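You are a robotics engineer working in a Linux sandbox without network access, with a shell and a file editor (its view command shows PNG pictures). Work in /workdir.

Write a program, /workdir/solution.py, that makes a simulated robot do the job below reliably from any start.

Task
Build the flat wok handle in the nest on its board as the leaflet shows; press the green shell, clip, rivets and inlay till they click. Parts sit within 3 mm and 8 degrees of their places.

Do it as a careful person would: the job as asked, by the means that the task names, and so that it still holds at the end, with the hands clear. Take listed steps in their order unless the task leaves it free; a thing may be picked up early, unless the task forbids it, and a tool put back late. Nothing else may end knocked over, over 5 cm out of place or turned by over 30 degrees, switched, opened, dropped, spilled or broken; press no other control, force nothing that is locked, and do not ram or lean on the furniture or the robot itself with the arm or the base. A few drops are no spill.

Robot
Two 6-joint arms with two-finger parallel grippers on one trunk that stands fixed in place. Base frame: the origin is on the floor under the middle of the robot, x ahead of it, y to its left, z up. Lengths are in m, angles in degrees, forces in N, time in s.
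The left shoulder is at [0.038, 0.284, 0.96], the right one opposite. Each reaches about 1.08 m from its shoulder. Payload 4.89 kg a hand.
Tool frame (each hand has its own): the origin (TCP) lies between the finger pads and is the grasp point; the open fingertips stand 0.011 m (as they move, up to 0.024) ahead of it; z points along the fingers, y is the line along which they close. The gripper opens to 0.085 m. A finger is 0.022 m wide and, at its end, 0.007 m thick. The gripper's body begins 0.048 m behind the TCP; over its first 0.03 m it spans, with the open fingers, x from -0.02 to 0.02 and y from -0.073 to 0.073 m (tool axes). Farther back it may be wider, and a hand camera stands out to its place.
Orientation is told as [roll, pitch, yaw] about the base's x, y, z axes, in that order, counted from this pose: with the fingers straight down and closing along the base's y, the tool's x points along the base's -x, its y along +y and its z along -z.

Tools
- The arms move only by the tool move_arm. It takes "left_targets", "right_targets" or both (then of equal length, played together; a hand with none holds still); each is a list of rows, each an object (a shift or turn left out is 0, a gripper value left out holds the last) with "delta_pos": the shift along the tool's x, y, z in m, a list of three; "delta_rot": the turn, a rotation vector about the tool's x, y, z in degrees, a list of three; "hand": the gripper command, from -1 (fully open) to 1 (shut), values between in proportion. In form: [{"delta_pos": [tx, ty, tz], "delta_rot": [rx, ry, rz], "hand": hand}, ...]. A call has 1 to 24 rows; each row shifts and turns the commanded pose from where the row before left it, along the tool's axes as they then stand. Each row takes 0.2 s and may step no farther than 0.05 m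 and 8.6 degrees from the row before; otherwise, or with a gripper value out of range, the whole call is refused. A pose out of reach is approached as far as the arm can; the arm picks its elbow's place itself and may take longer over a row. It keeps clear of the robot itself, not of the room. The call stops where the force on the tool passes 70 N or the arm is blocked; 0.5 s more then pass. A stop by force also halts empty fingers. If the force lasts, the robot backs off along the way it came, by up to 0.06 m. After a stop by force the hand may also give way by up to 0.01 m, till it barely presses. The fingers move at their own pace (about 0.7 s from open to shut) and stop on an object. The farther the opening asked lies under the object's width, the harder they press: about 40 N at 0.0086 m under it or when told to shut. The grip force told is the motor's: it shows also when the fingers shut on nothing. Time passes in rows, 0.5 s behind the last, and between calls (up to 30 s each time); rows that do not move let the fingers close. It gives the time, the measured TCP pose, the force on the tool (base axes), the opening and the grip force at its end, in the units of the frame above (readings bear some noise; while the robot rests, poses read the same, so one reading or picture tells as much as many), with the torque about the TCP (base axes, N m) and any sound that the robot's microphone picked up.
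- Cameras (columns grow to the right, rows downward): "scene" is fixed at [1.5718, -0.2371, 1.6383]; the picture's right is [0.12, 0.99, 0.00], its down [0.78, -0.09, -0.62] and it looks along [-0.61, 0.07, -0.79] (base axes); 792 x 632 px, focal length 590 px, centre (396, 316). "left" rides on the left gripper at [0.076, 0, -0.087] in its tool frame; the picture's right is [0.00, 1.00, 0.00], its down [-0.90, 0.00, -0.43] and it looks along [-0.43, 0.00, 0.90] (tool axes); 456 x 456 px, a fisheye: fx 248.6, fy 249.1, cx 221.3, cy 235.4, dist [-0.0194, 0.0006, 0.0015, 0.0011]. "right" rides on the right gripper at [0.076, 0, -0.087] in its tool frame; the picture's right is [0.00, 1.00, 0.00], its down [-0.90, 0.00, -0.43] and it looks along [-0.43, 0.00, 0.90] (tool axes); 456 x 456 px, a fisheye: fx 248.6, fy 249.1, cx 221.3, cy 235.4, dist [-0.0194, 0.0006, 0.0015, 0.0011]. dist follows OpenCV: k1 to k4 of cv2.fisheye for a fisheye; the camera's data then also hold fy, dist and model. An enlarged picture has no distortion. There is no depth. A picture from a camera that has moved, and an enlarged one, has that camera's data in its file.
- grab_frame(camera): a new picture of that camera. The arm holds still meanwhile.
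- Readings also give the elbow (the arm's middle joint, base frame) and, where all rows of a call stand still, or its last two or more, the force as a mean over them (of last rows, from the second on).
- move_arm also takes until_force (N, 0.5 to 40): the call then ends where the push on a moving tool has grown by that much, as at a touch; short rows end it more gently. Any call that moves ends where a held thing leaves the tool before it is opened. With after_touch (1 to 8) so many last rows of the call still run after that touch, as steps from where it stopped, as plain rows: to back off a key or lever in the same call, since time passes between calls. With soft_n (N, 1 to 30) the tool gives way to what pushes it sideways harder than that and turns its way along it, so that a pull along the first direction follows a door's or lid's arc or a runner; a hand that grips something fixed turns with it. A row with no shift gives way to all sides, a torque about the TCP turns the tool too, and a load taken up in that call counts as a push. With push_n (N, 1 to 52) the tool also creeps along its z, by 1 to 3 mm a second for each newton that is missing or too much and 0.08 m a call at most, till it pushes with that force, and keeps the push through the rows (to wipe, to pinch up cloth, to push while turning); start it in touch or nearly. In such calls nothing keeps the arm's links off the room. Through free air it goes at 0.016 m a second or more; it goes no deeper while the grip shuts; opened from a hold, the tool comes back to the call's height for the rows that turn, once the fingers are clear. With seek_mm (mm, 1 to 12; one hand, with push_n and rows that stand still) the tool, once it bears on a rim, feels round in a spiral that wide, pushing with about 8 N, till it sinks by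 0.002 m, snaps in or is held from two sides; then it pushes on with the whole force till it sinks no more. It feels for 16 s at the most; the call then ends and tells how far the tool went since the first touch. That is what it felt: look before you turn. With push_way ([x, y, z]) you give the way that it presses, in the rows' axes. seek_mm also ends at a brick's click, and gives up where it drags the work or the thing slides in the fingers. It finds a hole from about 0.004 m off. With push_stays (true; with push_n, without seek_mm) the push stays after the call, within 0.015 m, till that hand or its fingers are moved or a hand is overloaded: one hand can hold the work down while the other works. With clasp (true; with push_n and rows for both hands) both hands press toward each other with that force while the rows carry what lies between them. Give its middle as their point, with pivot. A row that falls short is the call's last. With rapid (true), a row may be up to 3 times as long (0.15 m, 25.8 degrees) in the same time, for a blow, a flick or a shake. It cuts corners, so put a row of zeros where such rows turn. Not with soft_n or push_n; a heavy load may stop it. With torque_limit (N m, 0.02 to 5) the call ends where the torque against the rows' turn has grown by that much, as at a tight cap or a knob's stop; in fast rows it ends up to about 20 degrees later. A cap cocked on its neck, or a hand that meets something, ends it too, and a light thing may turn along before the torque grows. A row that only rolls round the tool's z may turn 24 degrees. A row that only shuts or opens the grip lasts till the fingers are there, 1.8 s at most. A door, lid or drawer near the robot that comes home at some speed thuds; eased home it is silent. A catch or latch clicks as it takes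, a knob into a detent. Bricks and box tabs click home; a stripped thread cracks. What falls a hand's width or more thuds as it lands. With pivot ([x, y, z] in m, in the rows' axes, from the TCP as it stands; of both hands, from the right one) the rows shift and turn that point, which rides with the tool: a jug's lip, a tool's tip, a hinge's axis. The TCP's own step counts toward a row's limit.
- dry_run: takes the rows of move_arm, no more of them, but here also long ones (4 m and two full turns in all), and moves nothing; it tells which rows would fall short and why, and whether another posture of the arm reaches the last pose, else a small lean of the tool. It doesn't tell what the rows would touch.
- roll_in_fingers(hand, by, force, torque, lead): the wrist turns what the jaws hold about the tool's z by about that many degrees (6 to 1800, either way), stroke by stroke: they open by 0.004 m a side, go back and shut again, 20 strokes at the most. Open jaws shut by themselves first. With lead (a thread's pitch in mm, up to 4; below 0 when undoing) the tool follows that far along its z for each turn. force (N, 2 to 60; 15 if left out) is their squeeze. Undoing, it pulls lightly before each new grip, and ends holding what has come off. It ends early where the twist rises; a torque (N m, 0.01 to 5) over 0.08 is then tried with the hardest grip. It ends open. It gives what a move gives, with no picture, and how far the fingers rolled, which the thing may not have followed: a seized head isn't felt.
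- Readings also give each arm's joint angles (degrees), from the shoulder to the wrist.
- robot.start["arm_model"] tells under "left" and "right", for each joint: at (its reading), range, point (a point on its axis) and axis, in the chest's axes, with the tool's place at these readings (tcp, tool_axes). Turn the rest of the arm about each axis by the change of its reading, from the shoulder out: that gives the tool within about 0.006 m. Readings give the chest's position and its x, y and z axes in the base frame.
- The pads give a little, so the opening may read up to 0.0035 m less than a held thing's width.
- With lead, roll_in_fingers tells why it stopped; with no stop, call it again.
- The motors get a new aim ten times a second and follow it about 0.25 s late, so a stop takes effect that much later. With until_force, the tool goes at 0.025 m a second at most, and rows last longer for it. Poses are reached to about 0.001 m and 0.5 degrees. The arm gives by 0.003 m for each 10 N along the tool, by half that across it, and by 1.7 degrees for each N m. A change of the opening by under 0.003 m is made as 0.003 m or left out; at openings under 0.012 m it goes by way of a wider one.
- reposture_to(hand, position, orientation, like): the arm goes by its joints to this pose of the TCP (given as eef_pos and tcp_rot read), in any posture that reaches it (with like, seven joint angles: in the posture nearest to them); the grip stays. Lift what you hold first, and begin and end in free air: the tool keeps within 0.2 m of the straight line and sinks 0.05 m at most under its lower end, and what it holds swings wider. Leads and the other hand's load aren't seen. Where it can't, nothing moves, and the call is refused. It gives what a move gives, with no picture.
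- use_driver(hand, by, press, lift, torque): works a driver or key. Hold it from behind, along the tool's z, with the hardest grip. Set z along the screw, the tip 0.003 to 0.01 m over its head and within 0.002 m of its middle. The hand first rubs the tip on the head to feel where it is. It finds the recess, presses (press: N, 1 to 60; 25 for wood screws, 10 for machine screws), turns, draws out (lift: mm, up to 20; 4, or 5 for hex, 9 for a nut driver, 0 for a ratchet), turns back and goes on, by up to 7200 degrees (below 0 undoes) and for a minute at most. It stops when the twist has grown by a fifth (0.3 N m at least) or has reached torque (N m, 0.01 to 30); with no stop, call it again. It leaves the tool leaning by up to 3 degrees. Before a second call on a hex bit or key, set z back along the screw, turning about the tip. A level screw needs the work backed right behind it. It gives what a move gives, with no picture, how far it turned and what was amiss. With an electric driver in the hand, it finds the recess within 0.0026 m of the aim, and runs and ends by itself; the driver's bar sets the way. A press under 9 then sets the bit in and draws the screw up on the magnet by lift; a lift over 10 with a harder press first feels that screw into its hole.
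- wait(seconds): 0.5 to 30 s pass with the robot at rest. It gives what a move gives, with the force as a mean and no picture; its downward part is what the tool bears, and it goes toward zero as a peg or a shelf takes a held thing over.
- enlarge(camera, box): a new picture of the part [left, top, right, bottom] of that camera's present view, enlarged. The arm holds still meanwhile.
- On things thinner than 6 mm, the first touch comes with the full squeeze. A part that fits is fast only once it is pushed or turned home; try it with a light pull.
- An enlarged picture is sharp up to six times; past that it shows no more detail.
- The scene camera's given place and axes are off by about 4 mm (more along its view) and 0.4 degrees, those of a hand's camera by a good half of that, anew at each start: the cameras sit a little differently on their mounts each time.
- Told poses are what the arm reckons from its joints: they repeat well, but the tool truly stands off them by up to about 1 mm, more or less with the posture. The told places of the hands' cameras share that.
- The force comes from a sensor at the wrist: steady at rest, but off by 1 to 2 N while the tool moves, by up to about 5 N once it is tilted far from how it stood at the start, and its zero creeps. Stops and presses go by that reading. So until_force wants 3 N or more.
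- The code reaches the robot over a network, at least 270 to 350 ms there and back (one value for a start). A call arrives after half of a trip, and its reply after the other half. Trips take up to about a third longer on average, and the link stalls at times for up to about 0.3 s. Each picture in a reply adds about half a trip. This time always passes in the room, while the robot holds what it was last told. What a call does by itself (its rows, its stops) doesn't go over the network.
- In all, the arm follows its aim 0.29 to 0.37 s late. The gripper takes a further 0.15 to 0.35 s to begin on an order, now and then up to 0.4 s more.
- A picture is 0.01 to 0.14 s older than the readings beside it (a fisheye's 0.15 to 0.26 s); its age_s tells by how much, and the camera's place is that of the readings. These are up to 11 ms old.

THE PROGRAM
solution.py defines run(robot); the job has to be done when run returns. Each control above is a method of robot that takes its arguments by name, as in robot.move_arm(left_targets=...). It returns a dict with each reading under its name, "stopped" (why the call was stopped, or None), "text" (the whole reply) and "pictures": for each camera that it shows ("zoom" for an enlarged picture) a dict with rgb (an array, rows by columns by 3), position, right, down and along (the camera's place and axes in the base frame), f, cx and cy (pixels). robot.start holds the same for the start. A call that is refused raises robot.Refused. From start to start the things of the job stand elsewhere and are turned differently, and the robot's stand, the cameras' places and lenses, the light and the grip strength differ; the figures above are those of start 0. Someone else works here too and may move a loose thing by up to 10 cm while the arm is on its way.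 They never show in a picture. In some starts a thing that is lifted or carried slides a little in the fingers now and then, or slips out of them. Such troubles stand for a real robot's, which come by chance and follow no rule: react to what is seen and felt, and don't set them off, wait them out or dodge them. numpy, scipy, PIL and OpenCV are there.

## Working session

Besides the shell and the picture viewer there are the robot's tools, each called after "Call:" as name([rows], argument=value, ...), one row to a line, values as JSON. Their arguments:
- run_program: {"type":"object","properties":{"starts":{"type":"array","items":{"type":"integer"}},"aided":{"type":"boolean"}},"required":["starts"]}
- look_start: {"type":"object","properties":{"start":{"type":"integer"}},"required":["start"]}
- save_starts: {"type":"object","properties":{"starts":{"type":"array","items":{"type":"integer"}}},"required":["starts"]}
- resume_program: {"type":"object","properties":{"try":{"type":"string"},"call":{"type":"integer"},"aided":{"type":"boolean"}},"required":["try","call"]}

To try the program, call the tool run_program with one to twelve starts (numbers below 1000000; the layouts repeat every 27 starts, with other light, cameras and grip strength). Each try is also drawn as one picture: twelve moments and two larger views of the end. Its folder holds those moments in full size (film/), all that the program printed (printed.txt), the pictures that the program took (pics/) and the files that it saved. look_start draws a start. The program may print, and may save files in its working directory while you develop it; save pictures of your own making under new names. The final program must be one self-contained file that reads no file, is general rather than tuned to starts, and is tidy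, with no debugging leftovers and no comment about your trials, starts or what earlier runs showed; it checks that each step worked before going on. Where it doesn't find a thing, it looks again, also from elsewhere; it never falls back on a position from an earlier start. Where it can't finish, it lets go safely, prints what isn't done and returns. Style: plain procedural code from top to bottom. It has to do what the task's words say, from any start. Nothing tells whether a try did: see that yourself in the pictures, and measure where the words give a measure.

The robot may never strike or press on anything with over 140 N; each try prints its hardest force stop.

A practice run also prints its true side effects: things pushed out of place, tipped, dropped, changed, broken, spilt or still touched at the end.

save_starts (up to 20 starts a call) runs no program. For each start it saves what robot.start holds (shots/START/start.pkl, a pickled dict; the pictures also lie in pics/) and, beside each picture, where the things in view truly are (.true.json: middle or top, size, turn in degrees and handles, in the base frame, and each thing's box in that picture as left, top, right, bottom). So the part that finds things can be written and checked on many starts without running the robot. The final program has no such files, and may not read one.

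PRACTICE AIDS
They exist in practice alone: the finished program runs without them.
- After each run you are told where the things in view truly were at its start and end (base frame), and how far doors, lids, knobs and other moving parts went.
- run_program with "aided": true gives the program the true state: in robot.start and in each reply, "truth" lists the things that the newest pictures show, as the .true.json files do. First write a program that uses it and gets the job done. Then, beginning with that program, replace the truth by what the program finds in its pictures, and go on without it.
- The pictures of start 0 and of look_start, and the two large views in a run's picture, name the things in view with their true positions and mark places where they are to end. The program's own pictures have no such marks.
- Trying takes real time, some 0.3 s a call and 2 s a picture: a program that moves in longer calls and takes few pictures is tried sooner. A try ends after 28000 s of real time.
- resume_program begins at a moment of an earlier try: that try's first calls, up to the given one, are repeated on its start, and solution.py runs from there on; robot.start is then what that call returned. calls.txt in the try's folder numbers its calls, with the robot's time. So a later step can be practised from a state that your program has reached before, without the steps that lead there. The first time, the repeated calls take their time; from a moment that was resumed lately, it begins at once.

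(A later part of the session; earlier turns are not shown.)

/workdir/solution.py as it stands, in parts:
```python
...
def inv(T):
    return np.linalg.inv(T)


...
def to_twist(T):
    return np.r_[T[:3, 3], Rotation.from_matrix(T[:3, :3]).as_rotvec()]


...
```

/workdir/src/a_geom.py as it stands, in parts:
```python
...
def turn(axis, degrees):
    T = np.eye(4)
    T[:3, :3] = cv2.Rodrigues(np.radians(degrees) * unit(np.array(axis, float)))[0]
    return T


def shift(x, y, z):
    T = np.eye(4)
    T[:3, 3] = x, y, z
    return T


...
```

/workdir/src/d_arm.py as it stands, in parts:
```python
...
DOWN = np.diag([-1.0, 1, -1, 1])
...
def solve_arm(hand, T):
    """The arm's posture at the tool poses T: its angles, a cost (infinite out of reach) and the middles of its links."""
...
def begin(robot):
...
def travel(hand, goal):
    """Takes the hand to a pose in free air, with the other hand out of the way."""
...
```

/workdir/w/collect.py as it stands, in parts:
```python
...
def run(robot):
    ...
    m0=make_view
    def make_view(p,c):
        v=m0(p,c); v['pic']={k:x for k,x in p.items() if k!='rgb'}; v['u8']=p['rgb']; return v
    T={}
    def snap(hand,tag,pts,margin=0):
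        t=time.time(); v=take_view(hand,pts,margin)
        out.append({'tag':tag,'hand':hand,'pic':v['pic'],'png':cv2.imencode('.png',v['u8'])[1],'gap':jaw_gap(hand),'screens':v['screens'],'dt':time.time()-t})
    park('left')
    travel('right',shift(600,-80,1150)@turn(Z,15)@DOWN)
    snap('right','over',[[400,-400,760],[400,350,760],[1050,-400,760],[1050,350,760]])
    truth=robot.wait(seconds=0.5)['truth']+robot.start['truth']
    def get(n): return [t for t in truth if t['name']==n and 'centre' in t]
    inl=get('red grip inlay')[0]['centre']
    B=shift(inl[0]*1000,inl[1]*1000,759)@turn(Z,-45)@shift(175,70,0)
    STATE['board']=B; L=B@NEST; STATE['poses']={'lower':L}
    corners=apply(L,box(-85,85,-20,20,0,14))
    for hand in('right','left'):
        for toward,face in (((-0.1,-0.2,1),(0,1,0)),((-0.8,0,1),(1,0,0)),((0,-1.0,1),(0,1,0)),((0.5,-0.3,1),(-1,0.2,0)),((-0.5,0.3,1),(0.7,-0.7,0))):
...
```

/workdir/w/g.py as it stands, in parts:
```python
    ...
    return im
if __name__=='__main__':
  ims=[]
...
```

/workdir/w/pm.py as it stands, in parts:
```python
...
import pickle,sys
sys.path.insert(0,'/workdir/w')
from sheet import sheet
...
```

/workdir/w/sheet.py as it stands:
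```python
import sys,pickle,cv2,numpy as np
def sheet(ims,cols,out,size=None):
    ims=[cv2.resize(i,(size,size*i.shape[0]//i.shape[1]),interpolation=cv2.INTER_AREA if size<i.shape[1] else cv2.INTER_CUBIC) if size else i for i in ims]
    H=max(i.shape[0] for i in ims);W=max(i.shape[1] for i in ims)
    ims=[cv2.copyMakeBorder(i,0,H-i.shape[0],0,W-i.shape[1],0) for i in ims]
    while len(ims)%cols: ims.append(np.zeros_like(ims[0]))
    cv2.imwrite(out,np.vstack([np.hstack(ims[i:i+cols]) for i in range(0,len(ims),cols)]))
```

```bash
cd /workdir && cat > w/dl.py <<'E'
import sys,pickle,glob,cv2,numpy as np
sys.path.insert(0,'/workdir/w')
from sheet import sheet
def load(run):
    d=pickle.load(open(glob.glob(f'/workdir/runs/{run}*/data.pkl')[0],'rb'))
    for o in d['out']: o['rgb']=cv2.imdecode(o['png'],1)
    return d
if __name__=='__main__':
    d=load(sys.argv[1])
    ims=[o['rgb'][...,::-1].copy() for o in d['out']]
    for i,o in zip(ims,d['out']): cv2.putText(i,o['tag'],(3,15),0,0.6,(0,0,255),2)
    sheet(ims[:21],7,'/workdir/w/a.png',280); sheet(ims[21:],7,'/workdir/w/b.png',280)
    print([i.shape[:2] for i in ims])
E
python w/dl.py 008; python - <<'E'
import sys; sys.path.insert(0,'/workdir/w'); sys.path.insert(0,'/workdir')
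from dl import *
from solution import *
np.set_printoptions(precision=2,suppress=True,linewidth=200)
d=load('008')
for h,aim,m,rt,st,ok in d['log']:
    print(h,m[:3,3]-aim[:3,3],np.degrees(to_twist(m@inv(aim))[3:]),round(rt,1),round(st,1),ok)
E
cat runs/008_start9/calls.txt | head -20
```

```text
[(456, 456), (456, 456), (456, 456), (456, 456), (456, 456), (456, 456), (456, 456), (456, 456), (456, 456), (456, 456), (456, 456), (456, 456), (456, 456), (456, 456), (456, 456), (456, 456), (456, 456), (456, 456), (456, 456), (456, 456), (456, 456), (456, 456), (456, 456), (456, 456), (456, 456), (456, 456), (456, 456), (456, 456), (456, 456), (456, 456), (456, 456), (456, 456), (456, 456), (456, 456), (456, 456), (456, 456), (456, 456), (456, 456), (456, 456), (456, 456), (456, 456), (456, 456), (456, 456)]
left [-0.3 -0.2 -0.9] [-0.2 -0.3 -0. ] 3.1 2.6 True
right [0.1 0.3 0.1] [-0.32  0.02 -0.1 ] 2.4 2.0 True
right [-0.51 -0.66  0.49] [0.2  0.17 0.06] 5.0 4.9 True
right [0.29 0.06 0.18] [-0.07 -0.11  0.01] 5.0 4.0 True
right [ 0.2  -0.44 -0.46] [ 0.22 -0.11 -0.19] 4.3 4.4 True
right [-1.01 -0.27  0.08] [ 0.07  0.   -0.06] 2.7 3.2 True
right [-0.07 -0.41  0.29] [-0.15 -0.26 -0.17] 9.6 8.0 True
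right [-1.16 -0.35 -0.19] [-0.18 -0.03 -0.06] 3.6 3.8 True
right [ 0.33 -0.82 -0.02] [0.06 0.03 0.11] 3.0 2.9 True
right [-0.85 -0.33  0.4 ] [0.2  0.03 0.14] 2.6 5.2 True
right [-1.2 -0.3  0.1] [ 0.1 -0.  -0.1] 3.2 7.1 True
left [-0.59 -0.64 -0.07] [0.05 0.03 0.03] 3.9 5.1 True
left [-1.01  0.08 -0.21] [-0.01 -0.14 -0.18] 3.0 4.7 True
left [-0.95 -0.91 -0.11] [-0.1   0.03  0.21] 2.7 4.2 True
left [-0.98 -0.3   0.02] [-0.06  0.08 -0.13] 2.9 3.9 True
left [-0.46  0.24 -0.75] [-0.01 -0.03  0.05] 8.2 8.6 True
left [ 0.34  0.23 -0.24] [ 0.05 -0.13 -0.11] 4.6 5.1 True
left [-0.39  0.27 -0.44] [-0.27 -0.03 -0.04] 3.5 2.5 True
left [-0.17 -1.13 -1.06] [-0.2 -0.1 -0. ] 1.9 2.6 True
left [-0.5  -0.12 -0.25] [-0.16  0.04 -0.17] 1.7 2.6 True
left [-0.07 -0.53 -0.96] [ 0.   0.  -0.1] 1.6 2.5 True
left [-0.2  -0.42 -1.05] [ 0.03 -0.17 -0.04] 1.3 2.3 True
left [-0.2  -0.4  -0.82] [ 0.04 -0.13 -0.01] 1.8 2.8 True
left [ 0.21  0.06 -0.89] [-0.25 -0.15  0.02] 1.8 3.0 True
left [ 0.14 -0.7  -0.79] [ 0.11 -0.13  0.11] 1.7 2.3 True
left [-0.5 -0.2 -1.9] [-0.2 -0.3  0.1] 3.1 4.6 True
right [-0.49 -1.24  0.91] [0. 0. 0.] 4.1 4.9 True
right [-0.56  0.1   0.71] [ 0.06  0.06 -0.09] 2.0 3.2 True
right [-0.39 -0.84  0.61] [ 0.08  0.05 -0.27] 1.7 3.0 True
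right [-1.06 -0.9   0.41] [0.1  0.28 0.02] 1.3 2.4 True
right [-0.89 -1.04  1.21] [0.22 0.01 0.05] 1.4 2.5 True
right [-0.96 -1.    0.21] [-0.06  0.13 -0.11] 1.3 2.4 True
right [-0.64 -1.11  0.06] [0.13 0.3  0.05] 1.4 2.4 True
right [-0.65 -0.81  0.11] [ 0.18  0.07 -0.  ] 2.2 3.6 True
1 2.6 s move_arm
2 4.6 s move_arm
3 4.9 s enlarge
4 6.4 s wait
5 9.5 s move_arm
6 9.8 s enlarge
7 13.5 s move_arm
8 13.8 s enlarge
9 17.9 s move_arm
10 18.3 s enlarge
11 21.1 s move_arm
12 21.4 s enlarge
13 27.6 s move_arm
14 29.1 s move_arm
15 29.4 s enlarge
16 32.9 s move_arm
17 33.2 s enlarge
18 35.3 s move_arm
19 35.6 s enlarge
20 37.8 s move_arm
```

View /workdir/w/a.png

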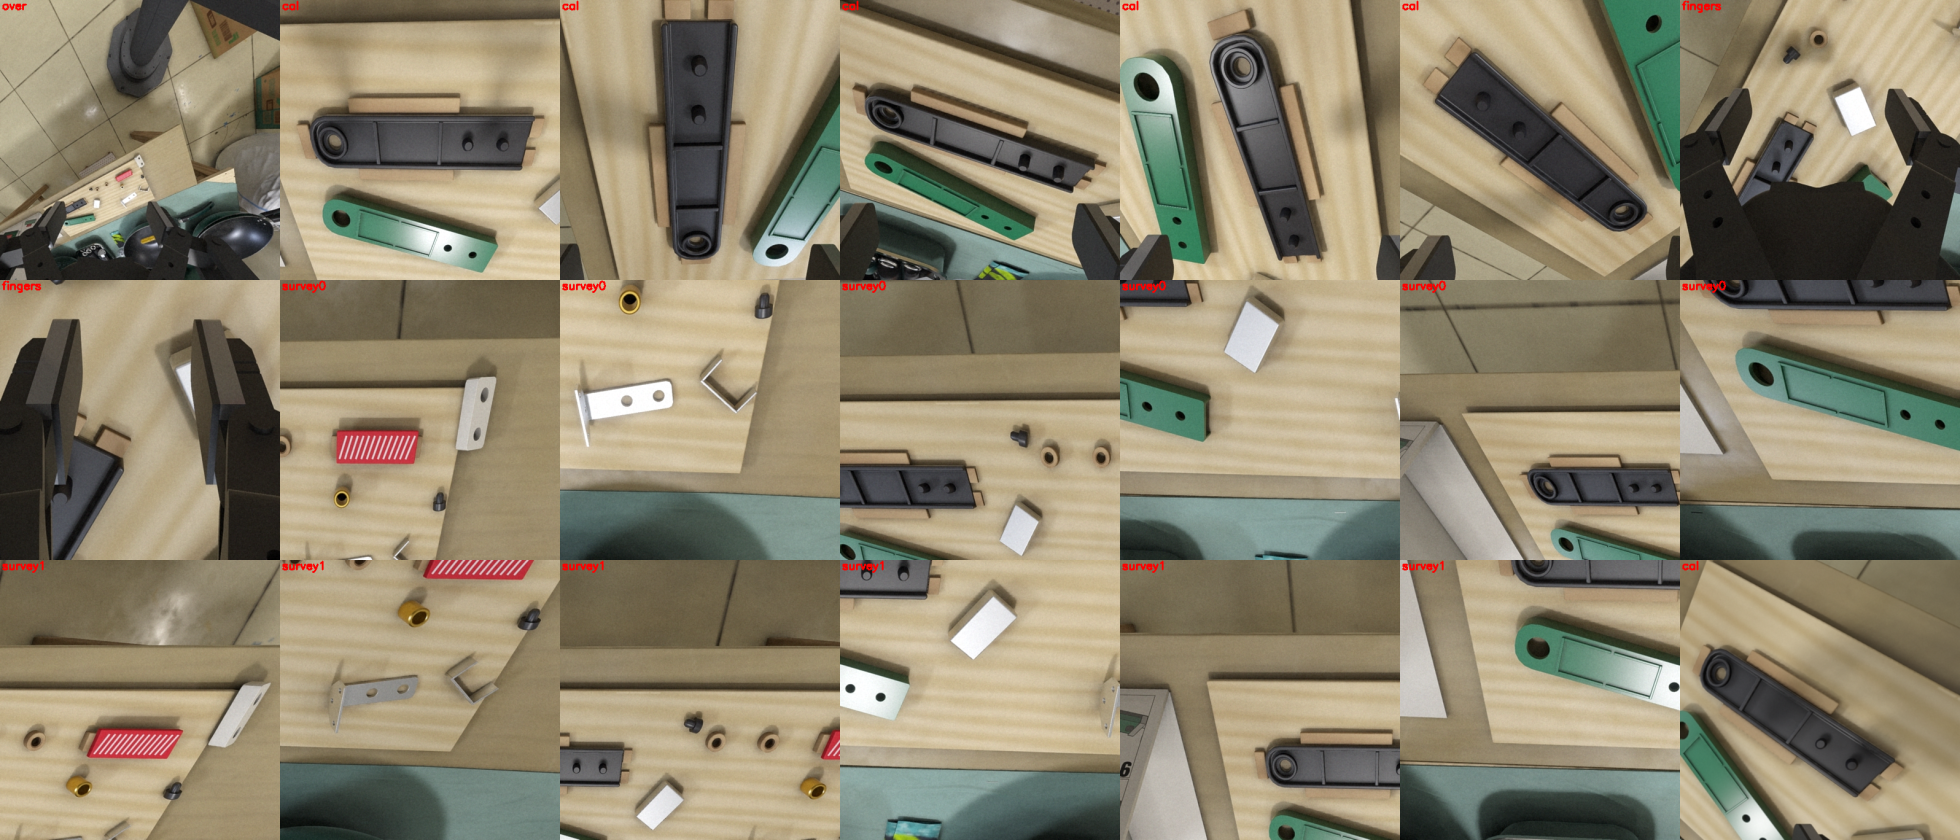

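View /workdir/w/b.png

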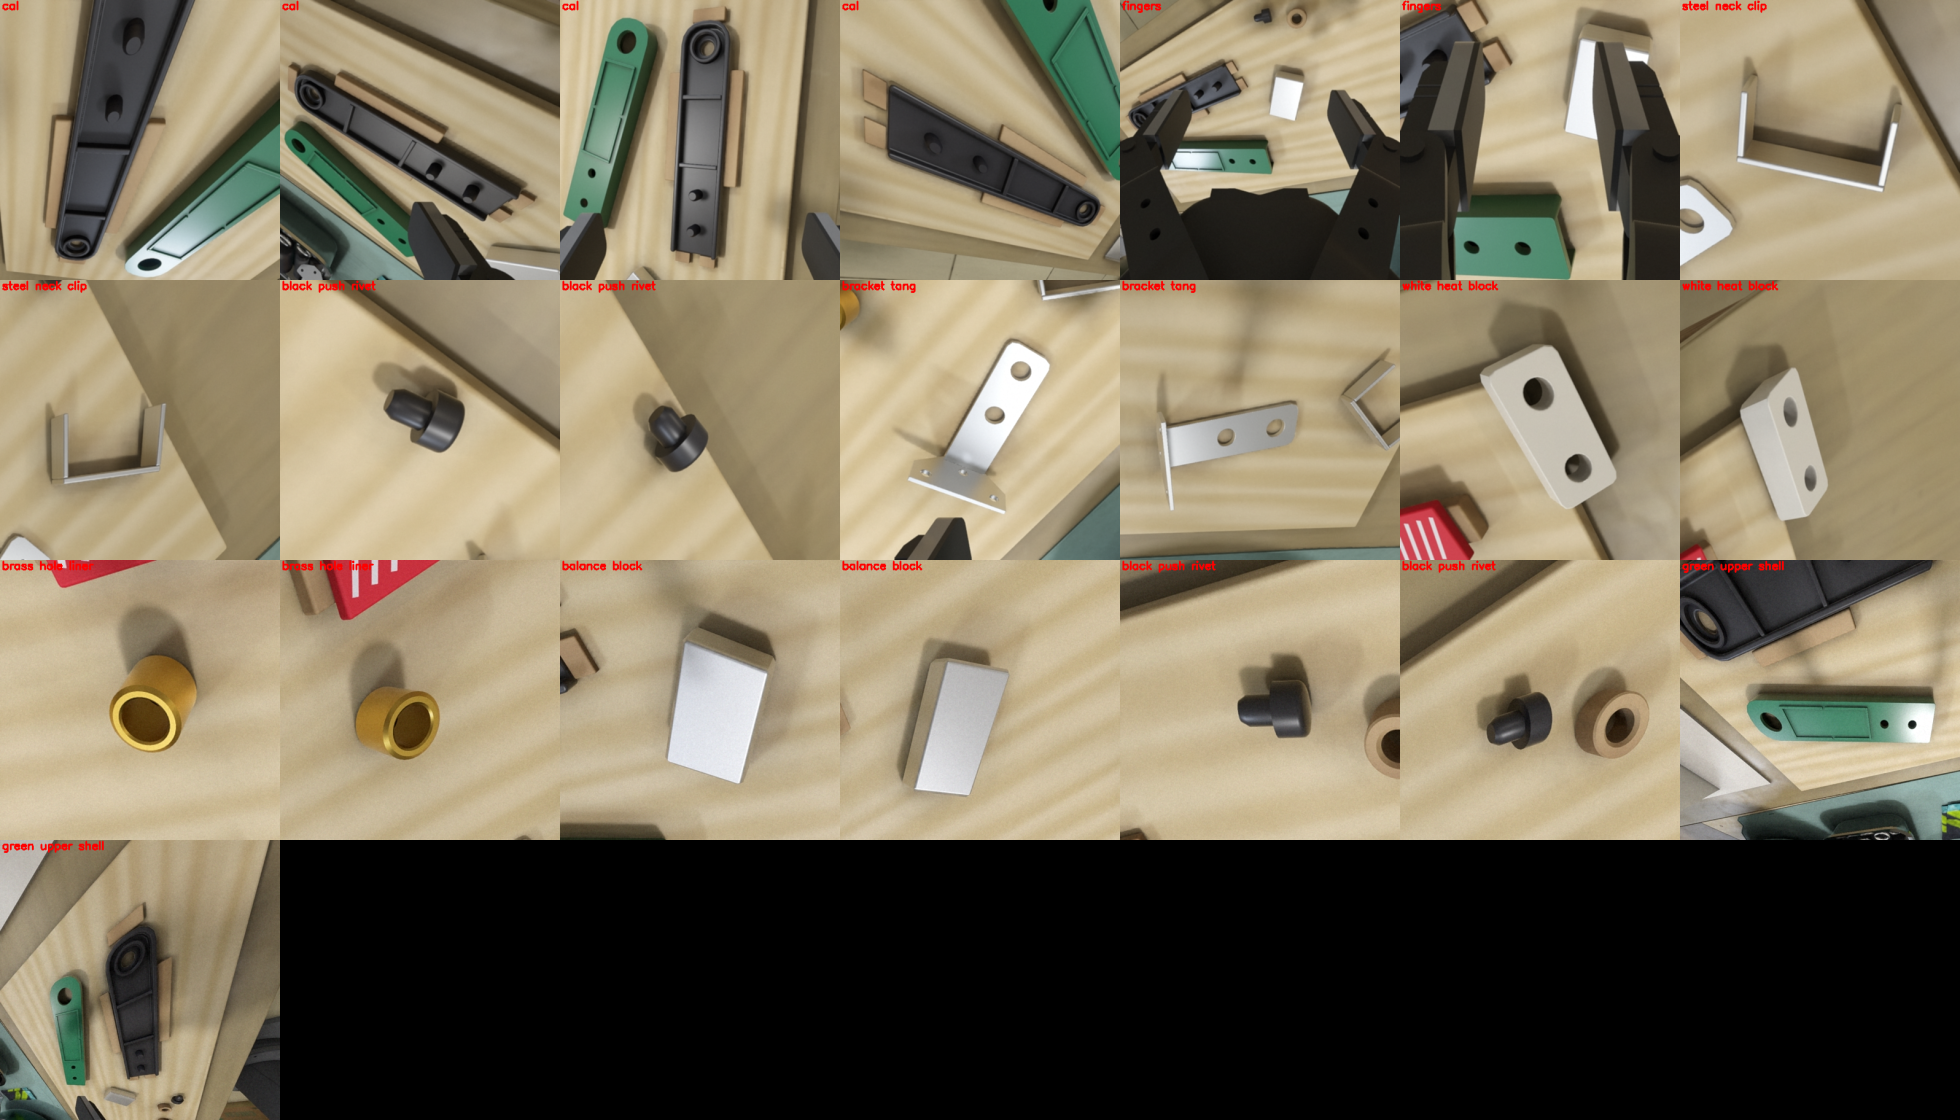

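```bash
cd /workdir && python - <<'E'
s=open('w/collect.py').read()
s=s.replace("travel('right',shift(600,-80,1150)@turn(Z,15)@DOWN)","travel('right',shift(800,-120,1180)@turn(Y,-15)@DOWN)")
s=s.replace("[[400,-400,760],[400,350,760],[1050,-400,760],[1050,350,760]]","[[550,-350,760],[550,200,760],[1050,-350,760],[1050,200,760]]")
open('w/collect.py','w').write(s)
E
cat src/a_geom.py src/b_models.py src/c_fit.py src/d_arm.py w/collect.py > solution.py
python - <<'E'
import sys,pickle; sys.path.insert(0,'/workdir')
from solution import *
class R: start=pickle.load(open('/workdir/shots/0/start.pkl','rb'))
begin(R)
T=shift(800,-120,1180)@turn(Y,-15)@DOWN
print(T, solve_arm('right',T))
E
```

```text
[[-9.65925826e-01  0.00000000e+00  2.58819045e-01  8.00000000e+02]
 [ 0.00000000e+00  1.00000000e+00  0.00000000e+00 -1.20000000e+02]
 [-2.58819045e-01  0.00000000e+00 -9.65925826e-01  1.18000000e+03]
 [ 0.00000000e+00  0.00000000e+00  0.00000000e+00  1.00000000e+00]] {'angles': array([ 13.54710266, -14.60073691,  -3.47580165,  13.10168511]), 'cost': array(0.), 'links': array([[ 737.36579109, -120.        , 1413.75404996],
       [ 690.326686  , -131.33399764, 1401.14995974],
       [ 643.28758091, -142.66799527, 1388.54586952],
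       [ 658.86485125, -207.31781081, 1388.54586952],
       [ 674.44212159, -271.96762634, 1388.54586952],
       [ 618.60587022, -285.4212824 , 1375.94618019],
       [ 562.76961884, -298.87493846, 1363.34649087],
       [ 488.32128368, -316.81314654, 1346.5469051 ]])}
```

```bash
cd /workdir && sed -i 's/shift(800,-120,1180)@turn(Y,-15)@DOWN/shift(790,-110,1170)@DOWN/' w/collect.py && cat src/a_geom.py src/b_models.py src/c_fit.py src/d_arm.py w/collect.py > solution.py
```

```text
(no output)
```

Call:
run_program(starts=[38,47,52,43,27,28], aided=true)

```text
start 38: the program ran to its end; ended at 145 s after 85 calls; force stops 0; side effects: none; picture: runs/009_start38/film.png
truly, at the start (base frame, m): bracket tang middle [0.757, -0.279, 0.767], turned -45.0 degrees; white heat block middle [0.703, -0.124, 0.765], turned -30.0 degrees; balance block middle [0.6, 0.038, 0.766], turned 1.0 degrees; brass hole liner middle [0.851, -0.06, 0.769], turned -178.0 degrees; green upper shell middle [0.967, -0.194, 0.767], turned 53.0 degrees; steel neck clip middle [0.781, -0.146, 0.764], turned 131.0 degrees; black push rivet middle [0.668, -0.158, 0.765], turned -127.0 degrees; black push rivet middle [0.669, 0.108, 0.765], turned 132.0 degrees; red grip inlay middle [0.608, -0.056, 0.771], turned -45.0 degrees; black lower shell middle [0.838, -0.251, 0.766], turned -45.0 degrees; handle parts board middle [0.781, -0.131, 0.759], turned -45.0 degrees; screw middle [0.771, 0.262, 0.818], turned 61.0 degrees; screw middle [0.785, 0.273, 0.806], turned 70.0 degrees; screw middle [0.788, 0.291, 0.818], turned 60.0 degrees; wok handle middle [0.708, 0.341, 0.759], turned -39.0 degrees
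truly, at the end (base frame, m): bracket tang middle [0.757, -0.279, 0.767], turned -45.0 degrees; white heat block middle [0.703, -0.124, 0.765], turned -30.0 degrees; balance block middle [0.6, 0.038, 0.766], turned 1.0 degrees; brass hole liner middle [0.851, -0.06, 0.769], turned -178.0 degrees; green upper shell middle [0.967, -0.194, 0.767], turned 53.0 degrees; steel neck clip middle [0.781, -0.146, 0.764], turned 131.0 degrees; black push rivet middle [0.668, -0.158, 0.765], turned -127.0 degrees; black push rivet middle [0.669, 0.108, 0.765], turned 132.0 degrees; red grip inlay middle [0.608, -0.056, 0.771], turned -45.0 degrees; black lower shell middle [0.838, -0.251, 0.766], turned -45.0 degrees; handle parts board middle [0.781, -0.131, 0.759], turned -45.0 degrees; eye bolt middle [1.05, -0.088, 0.791], turned -45.0 degrees; eye bolt middle [1.079, -0.105, 0.796], turned -45.0 degrees; flat handle leaflet middle [1.116, -0.482, 0.883], turned -41.0 degrees; tie rod end cap middle [1.127, -0.105, 0.794], slid to -0.0 (shut 0.0, open 0.08); handle tie rod middle [1.146, -0.086, 0.794], turned -46.0 degrees
truly, parts that move: tie rod end cap slides from 0 (shut) to 80 (open) mm: -0 at the start, -0 to -0 on the way, -0 at the end
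real 192.68958830833435 pics 43 69.43433356285095 moves 34 108.4054868221283 132.4

start 47: the program ran to its end; ended at 142 s after 85 calls; force stops 0; side effects: none; picture: runs/009_start47/film.png
truly, at the start (base frame, m): bracket tang middle [0.734, 0.036, 0.772], turned -36.0 degrees; white heat block middle [0.626, 0.117, 0.765], turned -45.0 degrees; balance block middle [0.558, 0.076, 0.766], turned 97.0 degrees; brass hole liner middle [0.575, 0.153, 0.769], turned 154.0 degrees; green upper shell middle [0.855, -0.145, 0.767], turned 137.0 degrees; steel neck clip middle [0.878, -0.062, 0.76], turned 85.0 degrees; black push rivet middle [0.838, -0.002, 0.758], turned 120.0 degrees; black push rivet middle [0.664, -0.165, 0.765], turned -16.0 degrees; red grip inlay middle [0.537, 0.014, 0.771], turned -45.0 degrees; speckled wok middle [0.841, 0.272, 0.794], turned -29.0 degrees; wok handle middle [0.638, 0.412, 0.759], turned -39.0 degrees; screwdriver middle [0.823, 0.297, 0.773], turned 51.0 degrees; black lower shell middle [0.767, -0.18, 0.766], turned -45.0 degrees; patterned rag middle [0.921, 0.112, 0.752], its own corners [[0.883, 0.055, 0.755], [0.863, 0.084, 0.753], [0.957, 0.166, 0.753], [0.978, 0.137, 0.755]], 41% lying open; ring-handled wok middle [0.6, 0.623, 0.825], turned -23.0 degrees; speckled riveted wok middle [0.616, 0.612, 0.806], turned -21.0 degrees
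truly, at the end (base frame, m): bracket tang middle [0.734, 0.036, 0.772], turned -36.0 degrees; white heat block middle [0.626, 0.117, 0.765], turned -45.0 degrees; balance block middle [0.558, 0.076, 0.766], turned 97.0 degrees; brass hole liner middle [0.575, 0.153, 0.769], turned 154.0 degrees; green upper shell middle [0.855, -0.145, 0.767], turned 137.0 degrees; steel neck clip middle [0.878, -0.062, 0.76], turned 85.0 degrees; black push rivet middle [0.838, -0.002, 0.758], turned 120.0 degrees; black push rivet middle [0.664, -0.165, 0.765], turned -16.0 degrees; red grip inlay middle [0.537, 0.014, 0.771], turned -45.0 degrees; black lower shell middle [0.767, -0.18, 0.766], turned -45.0 degrees; handle parts board middle [0.711, -0.06, 0.759], turned -45.0 degrees; eye bolt middle [0.98, -0.017, 0.791], turned -45.0 degrees; eye bolt middle [1.009, -0.035, 0.796], turned -45.0 degrees; patterned rag middle [0.921, 0.112, 0.752], its own corners [[0.883, 0.055, 0.755], [0.863, 0.084, 0.753], [0.957, 0.166, 0.753], [0.978, 0.137, 0.755]], 41% lying open; tie rod end cap middle [1.056, -0.034, 0.794], slid to -0.0 (shut 0.0, open 0.08); handle tie rod middle [1.075, -0.016, 0.794], turned -46.0 degrees
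truly, parts that move: tie rod end cap slides from 0 (shut) to 80 (open) mm: -0 at the start, -0 to -0 on the way, -0 at the end
real 181.13305640220642 pics 43 65.65404272079468 moves 34 100.07200312614441 128.8

start 52: the program ran to its end; ended at 135 s after 85 calls; force stops 0; side effects: none; picture: runs/009_start52/film.png
truly, at the start (base frame, m): bracket tang middle [0.714, 0.099, 0.772], turned -45.0 degrees; white heat block middle [0.651, -0.079, 0.765], turned -144.0 degrees; balance block middle [0.609, 0.11, 0.766], turned 169.0 degrees; brass hole liner middle [0.479, 0.06, 0.757], turned 138.0 degrees; green upper shell middle [0.81, -0.039, 0.767], turned 149.0 degrees; steel neck clip middle [0.582, 0.009, 0.764], turned -136.0 degrees; black push rivet middle [0.782, 0.075, 0.765], turned 72.0 degrees; black push rivet middle [0.527, 0.145, 0.765], turned 127.0 degrees; red grip inlay middle [0.537, 0.085, 0.771], turned -45.0 degrees; screw middle [0.701, 0.403, 0.818], turned 61.0 degrees; black lower shell middle [0.767, -0.11, 0.766], turned -45.0 degrees; speckled wok middle [0.841, 0.343, 0.794], turned -29.0 degrees; wok handle middle [0.638, 0.482, 0.759], turned -39.0 degrees; screwdriver middle [0.823, 0.367, 0.773], turned 51.0 degrees; handle parts board middle [0.711, 0.011, 0.759], turned -45.0 degrees; patterned rag middle [0.921, 0.183, 0.752], its own corners [[0.883, 0.126, 0.755], [0.863, 0.155, 0.753], [0.957, 0.237, 0.753], [0.978, 0.207, 0.755]], 41% lying open
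truly, at the end (base frame, m): bracket tang middle [0.714, 0.099, 0.772], turned -45.0 degrees; white heat block middle [0.651, -0.079, 0.765], turned -144.0 degrees; balance block middle [0.609, 0.11, 0.766], turned 169.0 degrees; brass hole liner middle [0.479, 0.06, 0.757], turned 138.0 degrees; green upper shell middle [0.81, -0.039, 0.767], turned 149.0 degrees; steel neck clip middle [0.582, 0.009, 0.764], turned -136.0 degrees; black push rivet middle [0.782, 0.075, 0.765], turned 72.0 degrees; black push rivet middle [0.527, 0.145, 0.765], turned 127.0 degrees; red grip inlay middle [0.537, 0.085, 0.771], turned -45.0 degrees; black lower shell middle [0.767, -0.11, 0.766], turned -45.0 degrees; handle parts board middle [0.711, 0.011, 0.759], turned -45.0 degrees; eye bolt middle [0.98, 0.053, 0.791], turned -45.0 degrees; eye bolt middle [1.009, 0.036, 0.796], turned -45.0 degrees; patterned rag middle [0.921, 0.183, 0.752], its own corners [[0.883, 0.126, 0.755], [0.863, 0.155, 0.753], [0.957, 0.237, 0.753], [0.978, 0.207, 0.755]], 41% lying open; tie rod end cap middle [1.056, 0.036, 0.794], slid to -0.0 (shut 0.0, open 0.08); handle tie rod middle [1.075, 0.055, 0.794], turned -46.0 degrees
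truly, parts that move: tie rod end cap slides from 0 (shut) to 80 (open) mm: -0 at the start, -0 to -0 on the way, -0 at the end
real 178.8733413219452 pics 43 66.82232546806335 moves 34 96.85925078392029 123.4

start 43: the program ran to its end; ended at 140 s after 85 calls; force stops 0; side effects: none; picture: runs/009_start43/film.png
truly, at the start (base frame, m): bracket tang middle [0.747, 0.143, 0.772], turned -133.0 degrees; white heat block middle [0.673, 0.205, 0.765], turned 136.0 degrees; balance block middle [0.808, 0.047, 0.766], turned -33.0 degrees; brass hole liner middle [0.704, 0.278, 0.769], turned -32.0 degrees; green upper shell middle [0.948, 0.0, 0.767], turned -45.0 degrees; steel neck clip middle [0.73, 0.011, 0.764], turned -134.0 degrees; black push rivet middle [0.783, -0.071, 0.765], turned 90.0 degrees; black push rivet middle [0.759, 0.213, 0.765], turned -135.0 degrees; red grip inlay middle [0.643, 0.12, 0.771], turned -45.0 degrees; black lower shell middle [0.873, -0.074, 0.766], turned -45.0 degrees; wok handle middle [0.744, 0.518, 0.759], turned -39.0 degrees
truly, at the end (base frame, m): bracket tang middle [0.747, 0.143, 0.772], turned -133.0 degrees; white heat block middle [0.673, 0.205, 0.765], turned 136.0 degrees; balance block middle [0.808, 0.047, 0.766], turned -33.0 degrees; brass hole liner middle [0.704, 0.278, 0.769], turned -32.0 degrees; green upper shell middle [0.948, 0.0, 0.767], turned -45.0 degrees; steel neck clip middle [0.73, 0.011, 0.764], turned -134.0 degrees; black push rivet middle [0.783, -0.071, 0.765], turned 90.0 degrees; red grip inlay middle [0.643, 0.12, 0.771], turned -45.0 degrees; black lower shell middle [0.873, -0.074, 0.766], turned -45.0 degrees; handle parts board middle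 [0.817, 0.046, 0.759], turned -45.0 degrees; eye bolt middle [1.086, 0.089, 0.791], turned -45.0 degrees; eye bolt middle [1.115, 0.071, 0.796], turned -45.0 degrees; tie rod end cap middle [1.162, 0.072, 0.794], slid to -0.0 (shut 0.0, open 0.08); handle tie rod middle [1.181, 0.091, 0.794], turned -46.0 degrees; patterned rag middle [1.027, 0.218, 0.752], its own corners [[0.989, 0.161, 0.755], [0.969, 0.191, 0.753], [1.063, 0.272, 0.753], [1.084, 0.243, 0.755]], 41% lying open; thin round grip middle [1.145, 0.148, 0.791], turned -45.0 degrees
truly, parts that move: tie rod end cap slides from 0 (shut) to 80 (open) mm: -0 at the start, -0 to -0 on the way, -0 at the end
real 185.83359265327454 pics 43 65.12360215187073 moves 34 106.22253847122192 129.20000000000002

start 27: the program ran to its end; ended at 145 s after 85 calls; force stops 0; side effects: none; picture: runs/009_start27/film.png
truly, at the start (base frame, m): bracket tang middle [0.715, 0.059, 0.772], turned 22.0 degrees; white heat block middle [0.647, 0.123, 0.765], turned -137.0 degrees; balance block middle [0.59, 0.088, 0.766], turned -129.0 degrees; brass hole liner middle [0.849, -0.116, 0.769], turned 98.0 degrees; green upper shell middle [0.912, -0.106, 0.767], turned -45.0 degrees; steel neck clip middle [0.64, -0.075, 0.762], turned -102.0 degrees; black push rivet middle [0.733, -0.132, 0.765], turned 77.0 degrees; black push rivet middle [0.908, -0.158, 0.765], turned 0.0 degrees; red grip inlay middle [0.608, 0.014, 0.771], turned -45.0 degrees; wok handle middle [0.708, 0.412, 0.759], turned -39.0 degrees; speckled wok middle [0.911, 0.273, 0.794], turned -29.0 degrees; screwdriver middle [0.894, 0.297, 0.773], turned 51.0 degrees; handle parts board middle [0.781, -0.06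, 0.759], turned -45.0 degrees; ring-handled wok middle [0.671, 0.623, 0.825], turned -23.0 degrees; speckled riveted wok middle [0.686, 0.613, 0.806], turned -21.0 degrees; black lower shell middle [0.838, -0.18, 0.766], turned -45.0 degrees
truly, at the end (base frame, m): bracket tang middle [0.715, 0.059, 0.772], turned 22.0 degrees; white heat block middle [0.647, 0.123, 0.765], turned -137.0 degrees; balance block middle [0.59, 0.088, 0.766], turned -129.0 degrees; brass hole liner middle [0.849, -0.116, 0.769], turned 98.0 degrees; green upper shell middle [0.912, -0.106, 0.767], turned -45.0 degrees; steel neck clip middle [0.64, -0.075, 0.762], turned -102.0 degrees; black push rivet middle [0.733, -0.132, 0.765], turned 77.0 degrees; black push rivet middle [0.908, -0.158, 0.765], turned 0.0 degrees; red grip inlay middle [0.608, 0.014, 0.771], turned -45.0 degrees; black lower shell middle [0.838, -0.18, 0.766], turned -45.0 degrees; eye bolt middle [1.05, -0.017, 0.791], turned -45.0 degrees; eye bolt middle [1.079, -0.035, 0.796], turned -45.0 degrees; handle parts board middle [0.781, -0.06, 0.759], turned -45.0 degrees; eye bolt middle [1.104, -0.033, 0.77], turned -45.0 degrees; tie rod end cap middle [1.127, -0.034, 0.794], slid to -0.0 (shut 0.0, open 0.08); handle tie rod middle [1.146, -0.015, 0.794], turned -46.0 degrees
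truly, parts that move: tie rod end cap slides from 0 (shut) to 80 (open) mm: -0 at the start, -0 to -0 on the way, -0 at the end
real 183.70827198028564 pics 43 66.50211882591248 moves 34 101.87742900848389 132.1

start 28: the program ran to its end; ended at 149 s after 85 calls; force stops 0; side effects: none; picture: runs/009_start28/film.png
truly, at the start (base frame, m): bracket tang middle [0.706, 0.171, 0.772], turned -20.0 degrees; white heat block middle [0.6, 0.202, 0.762], turned 1.0 degrees; balance block middle [0.805, 0.1, 0.766], turned -39.0 degrees; brass hole liner middle [0.943, 0.0, 0.769], turned 104.0 degrees; green upper shell middle [0.931, -0.088, 0.767], turned 130.0 degrees; steel neck clip middle [0.754, 0.071, 0.764], turned 107.0 degrees; black push rivet middle [0.704, 0.042, 0.765], turned -23.0 degrees; black push rivet middle [0.548, 0.09, 0.765], turned 82.0 degrees; red grip inlay middle [0.608, 0.085, 0.771], turned -45.0 degrees; wok handle middle [0.708, 0.482, 0.759], turned -39.0 degrees; speckled wok middle [0.911, 0.343, 0.794], turned -29.0 degrees; ring-handled wok middle [0.671, 0.693, 0.825], turned -23.0 degrees; speckled riveted wok middle [0.687, 0.683, 0.806], turned -21.0 degrees; screwdriver middle [0.894, 0.367, 0.773], turned 51.0 degrees; black lower shell middle [0.838, -0.11, 0.766], turned -45.0 degrees
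truly, at the end (base frame, m): bracket tang middle [0.706, 0.171, 0.772], turned -20.0 degrees; white heat block middle [0.6, 0.202, 0.762], turned 1.0 degrees; balance block middle [0.805, 0.1, 0.766], turned -39.0 degrees; brass hole liner middle [0.943, 0.0, 0.769], turned 104.0 degrees; green upper shell middle [0.931, -0.088, 0.767], turned 130.0 degrees; steel neck clip middle [0.754, 0.071, 0.764], turned 107.0 degrees; black push rivet middle [0.704, 0.042, 0.765], turned -23.0 degrees; black push rivet middle [0.548, 0.09, 0.765], turned 82.0 degrees; red grip inlay middle [0.608, 0.085, 0.771], turned -45.0 degrees; black lower shell middle [0.838, -0.11, 0.766], turned -45.0 degrees; eye bolt middle [1.05, 0.053, 0.791], turned -45.0 degrees; eye bolt middle [1.079, 0.036, 0.796], turned -45.0 degrees; handle parts board middle [0.781, 0.011, 0.759], turned -45.0 degrees; eye bolt middle [1.115, 0.001, 0.77], turned -45.0 degrees; eye bolt middle [1.053, 0.08, 0.77], turned -45.0 degrees; eye bolt middle [1.104, 0.037, 0.77], turned -45.0 degrees
truly, parts that move: tie rod end cap slides from 0 (shut) to 80 (open) mm: -0 at the start, -0 to -0 on the way, -0 at the end
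real 196.3009705543518 pics 43 69.10329961776733 moves 34 110.87704205513 136.10000000000002
```

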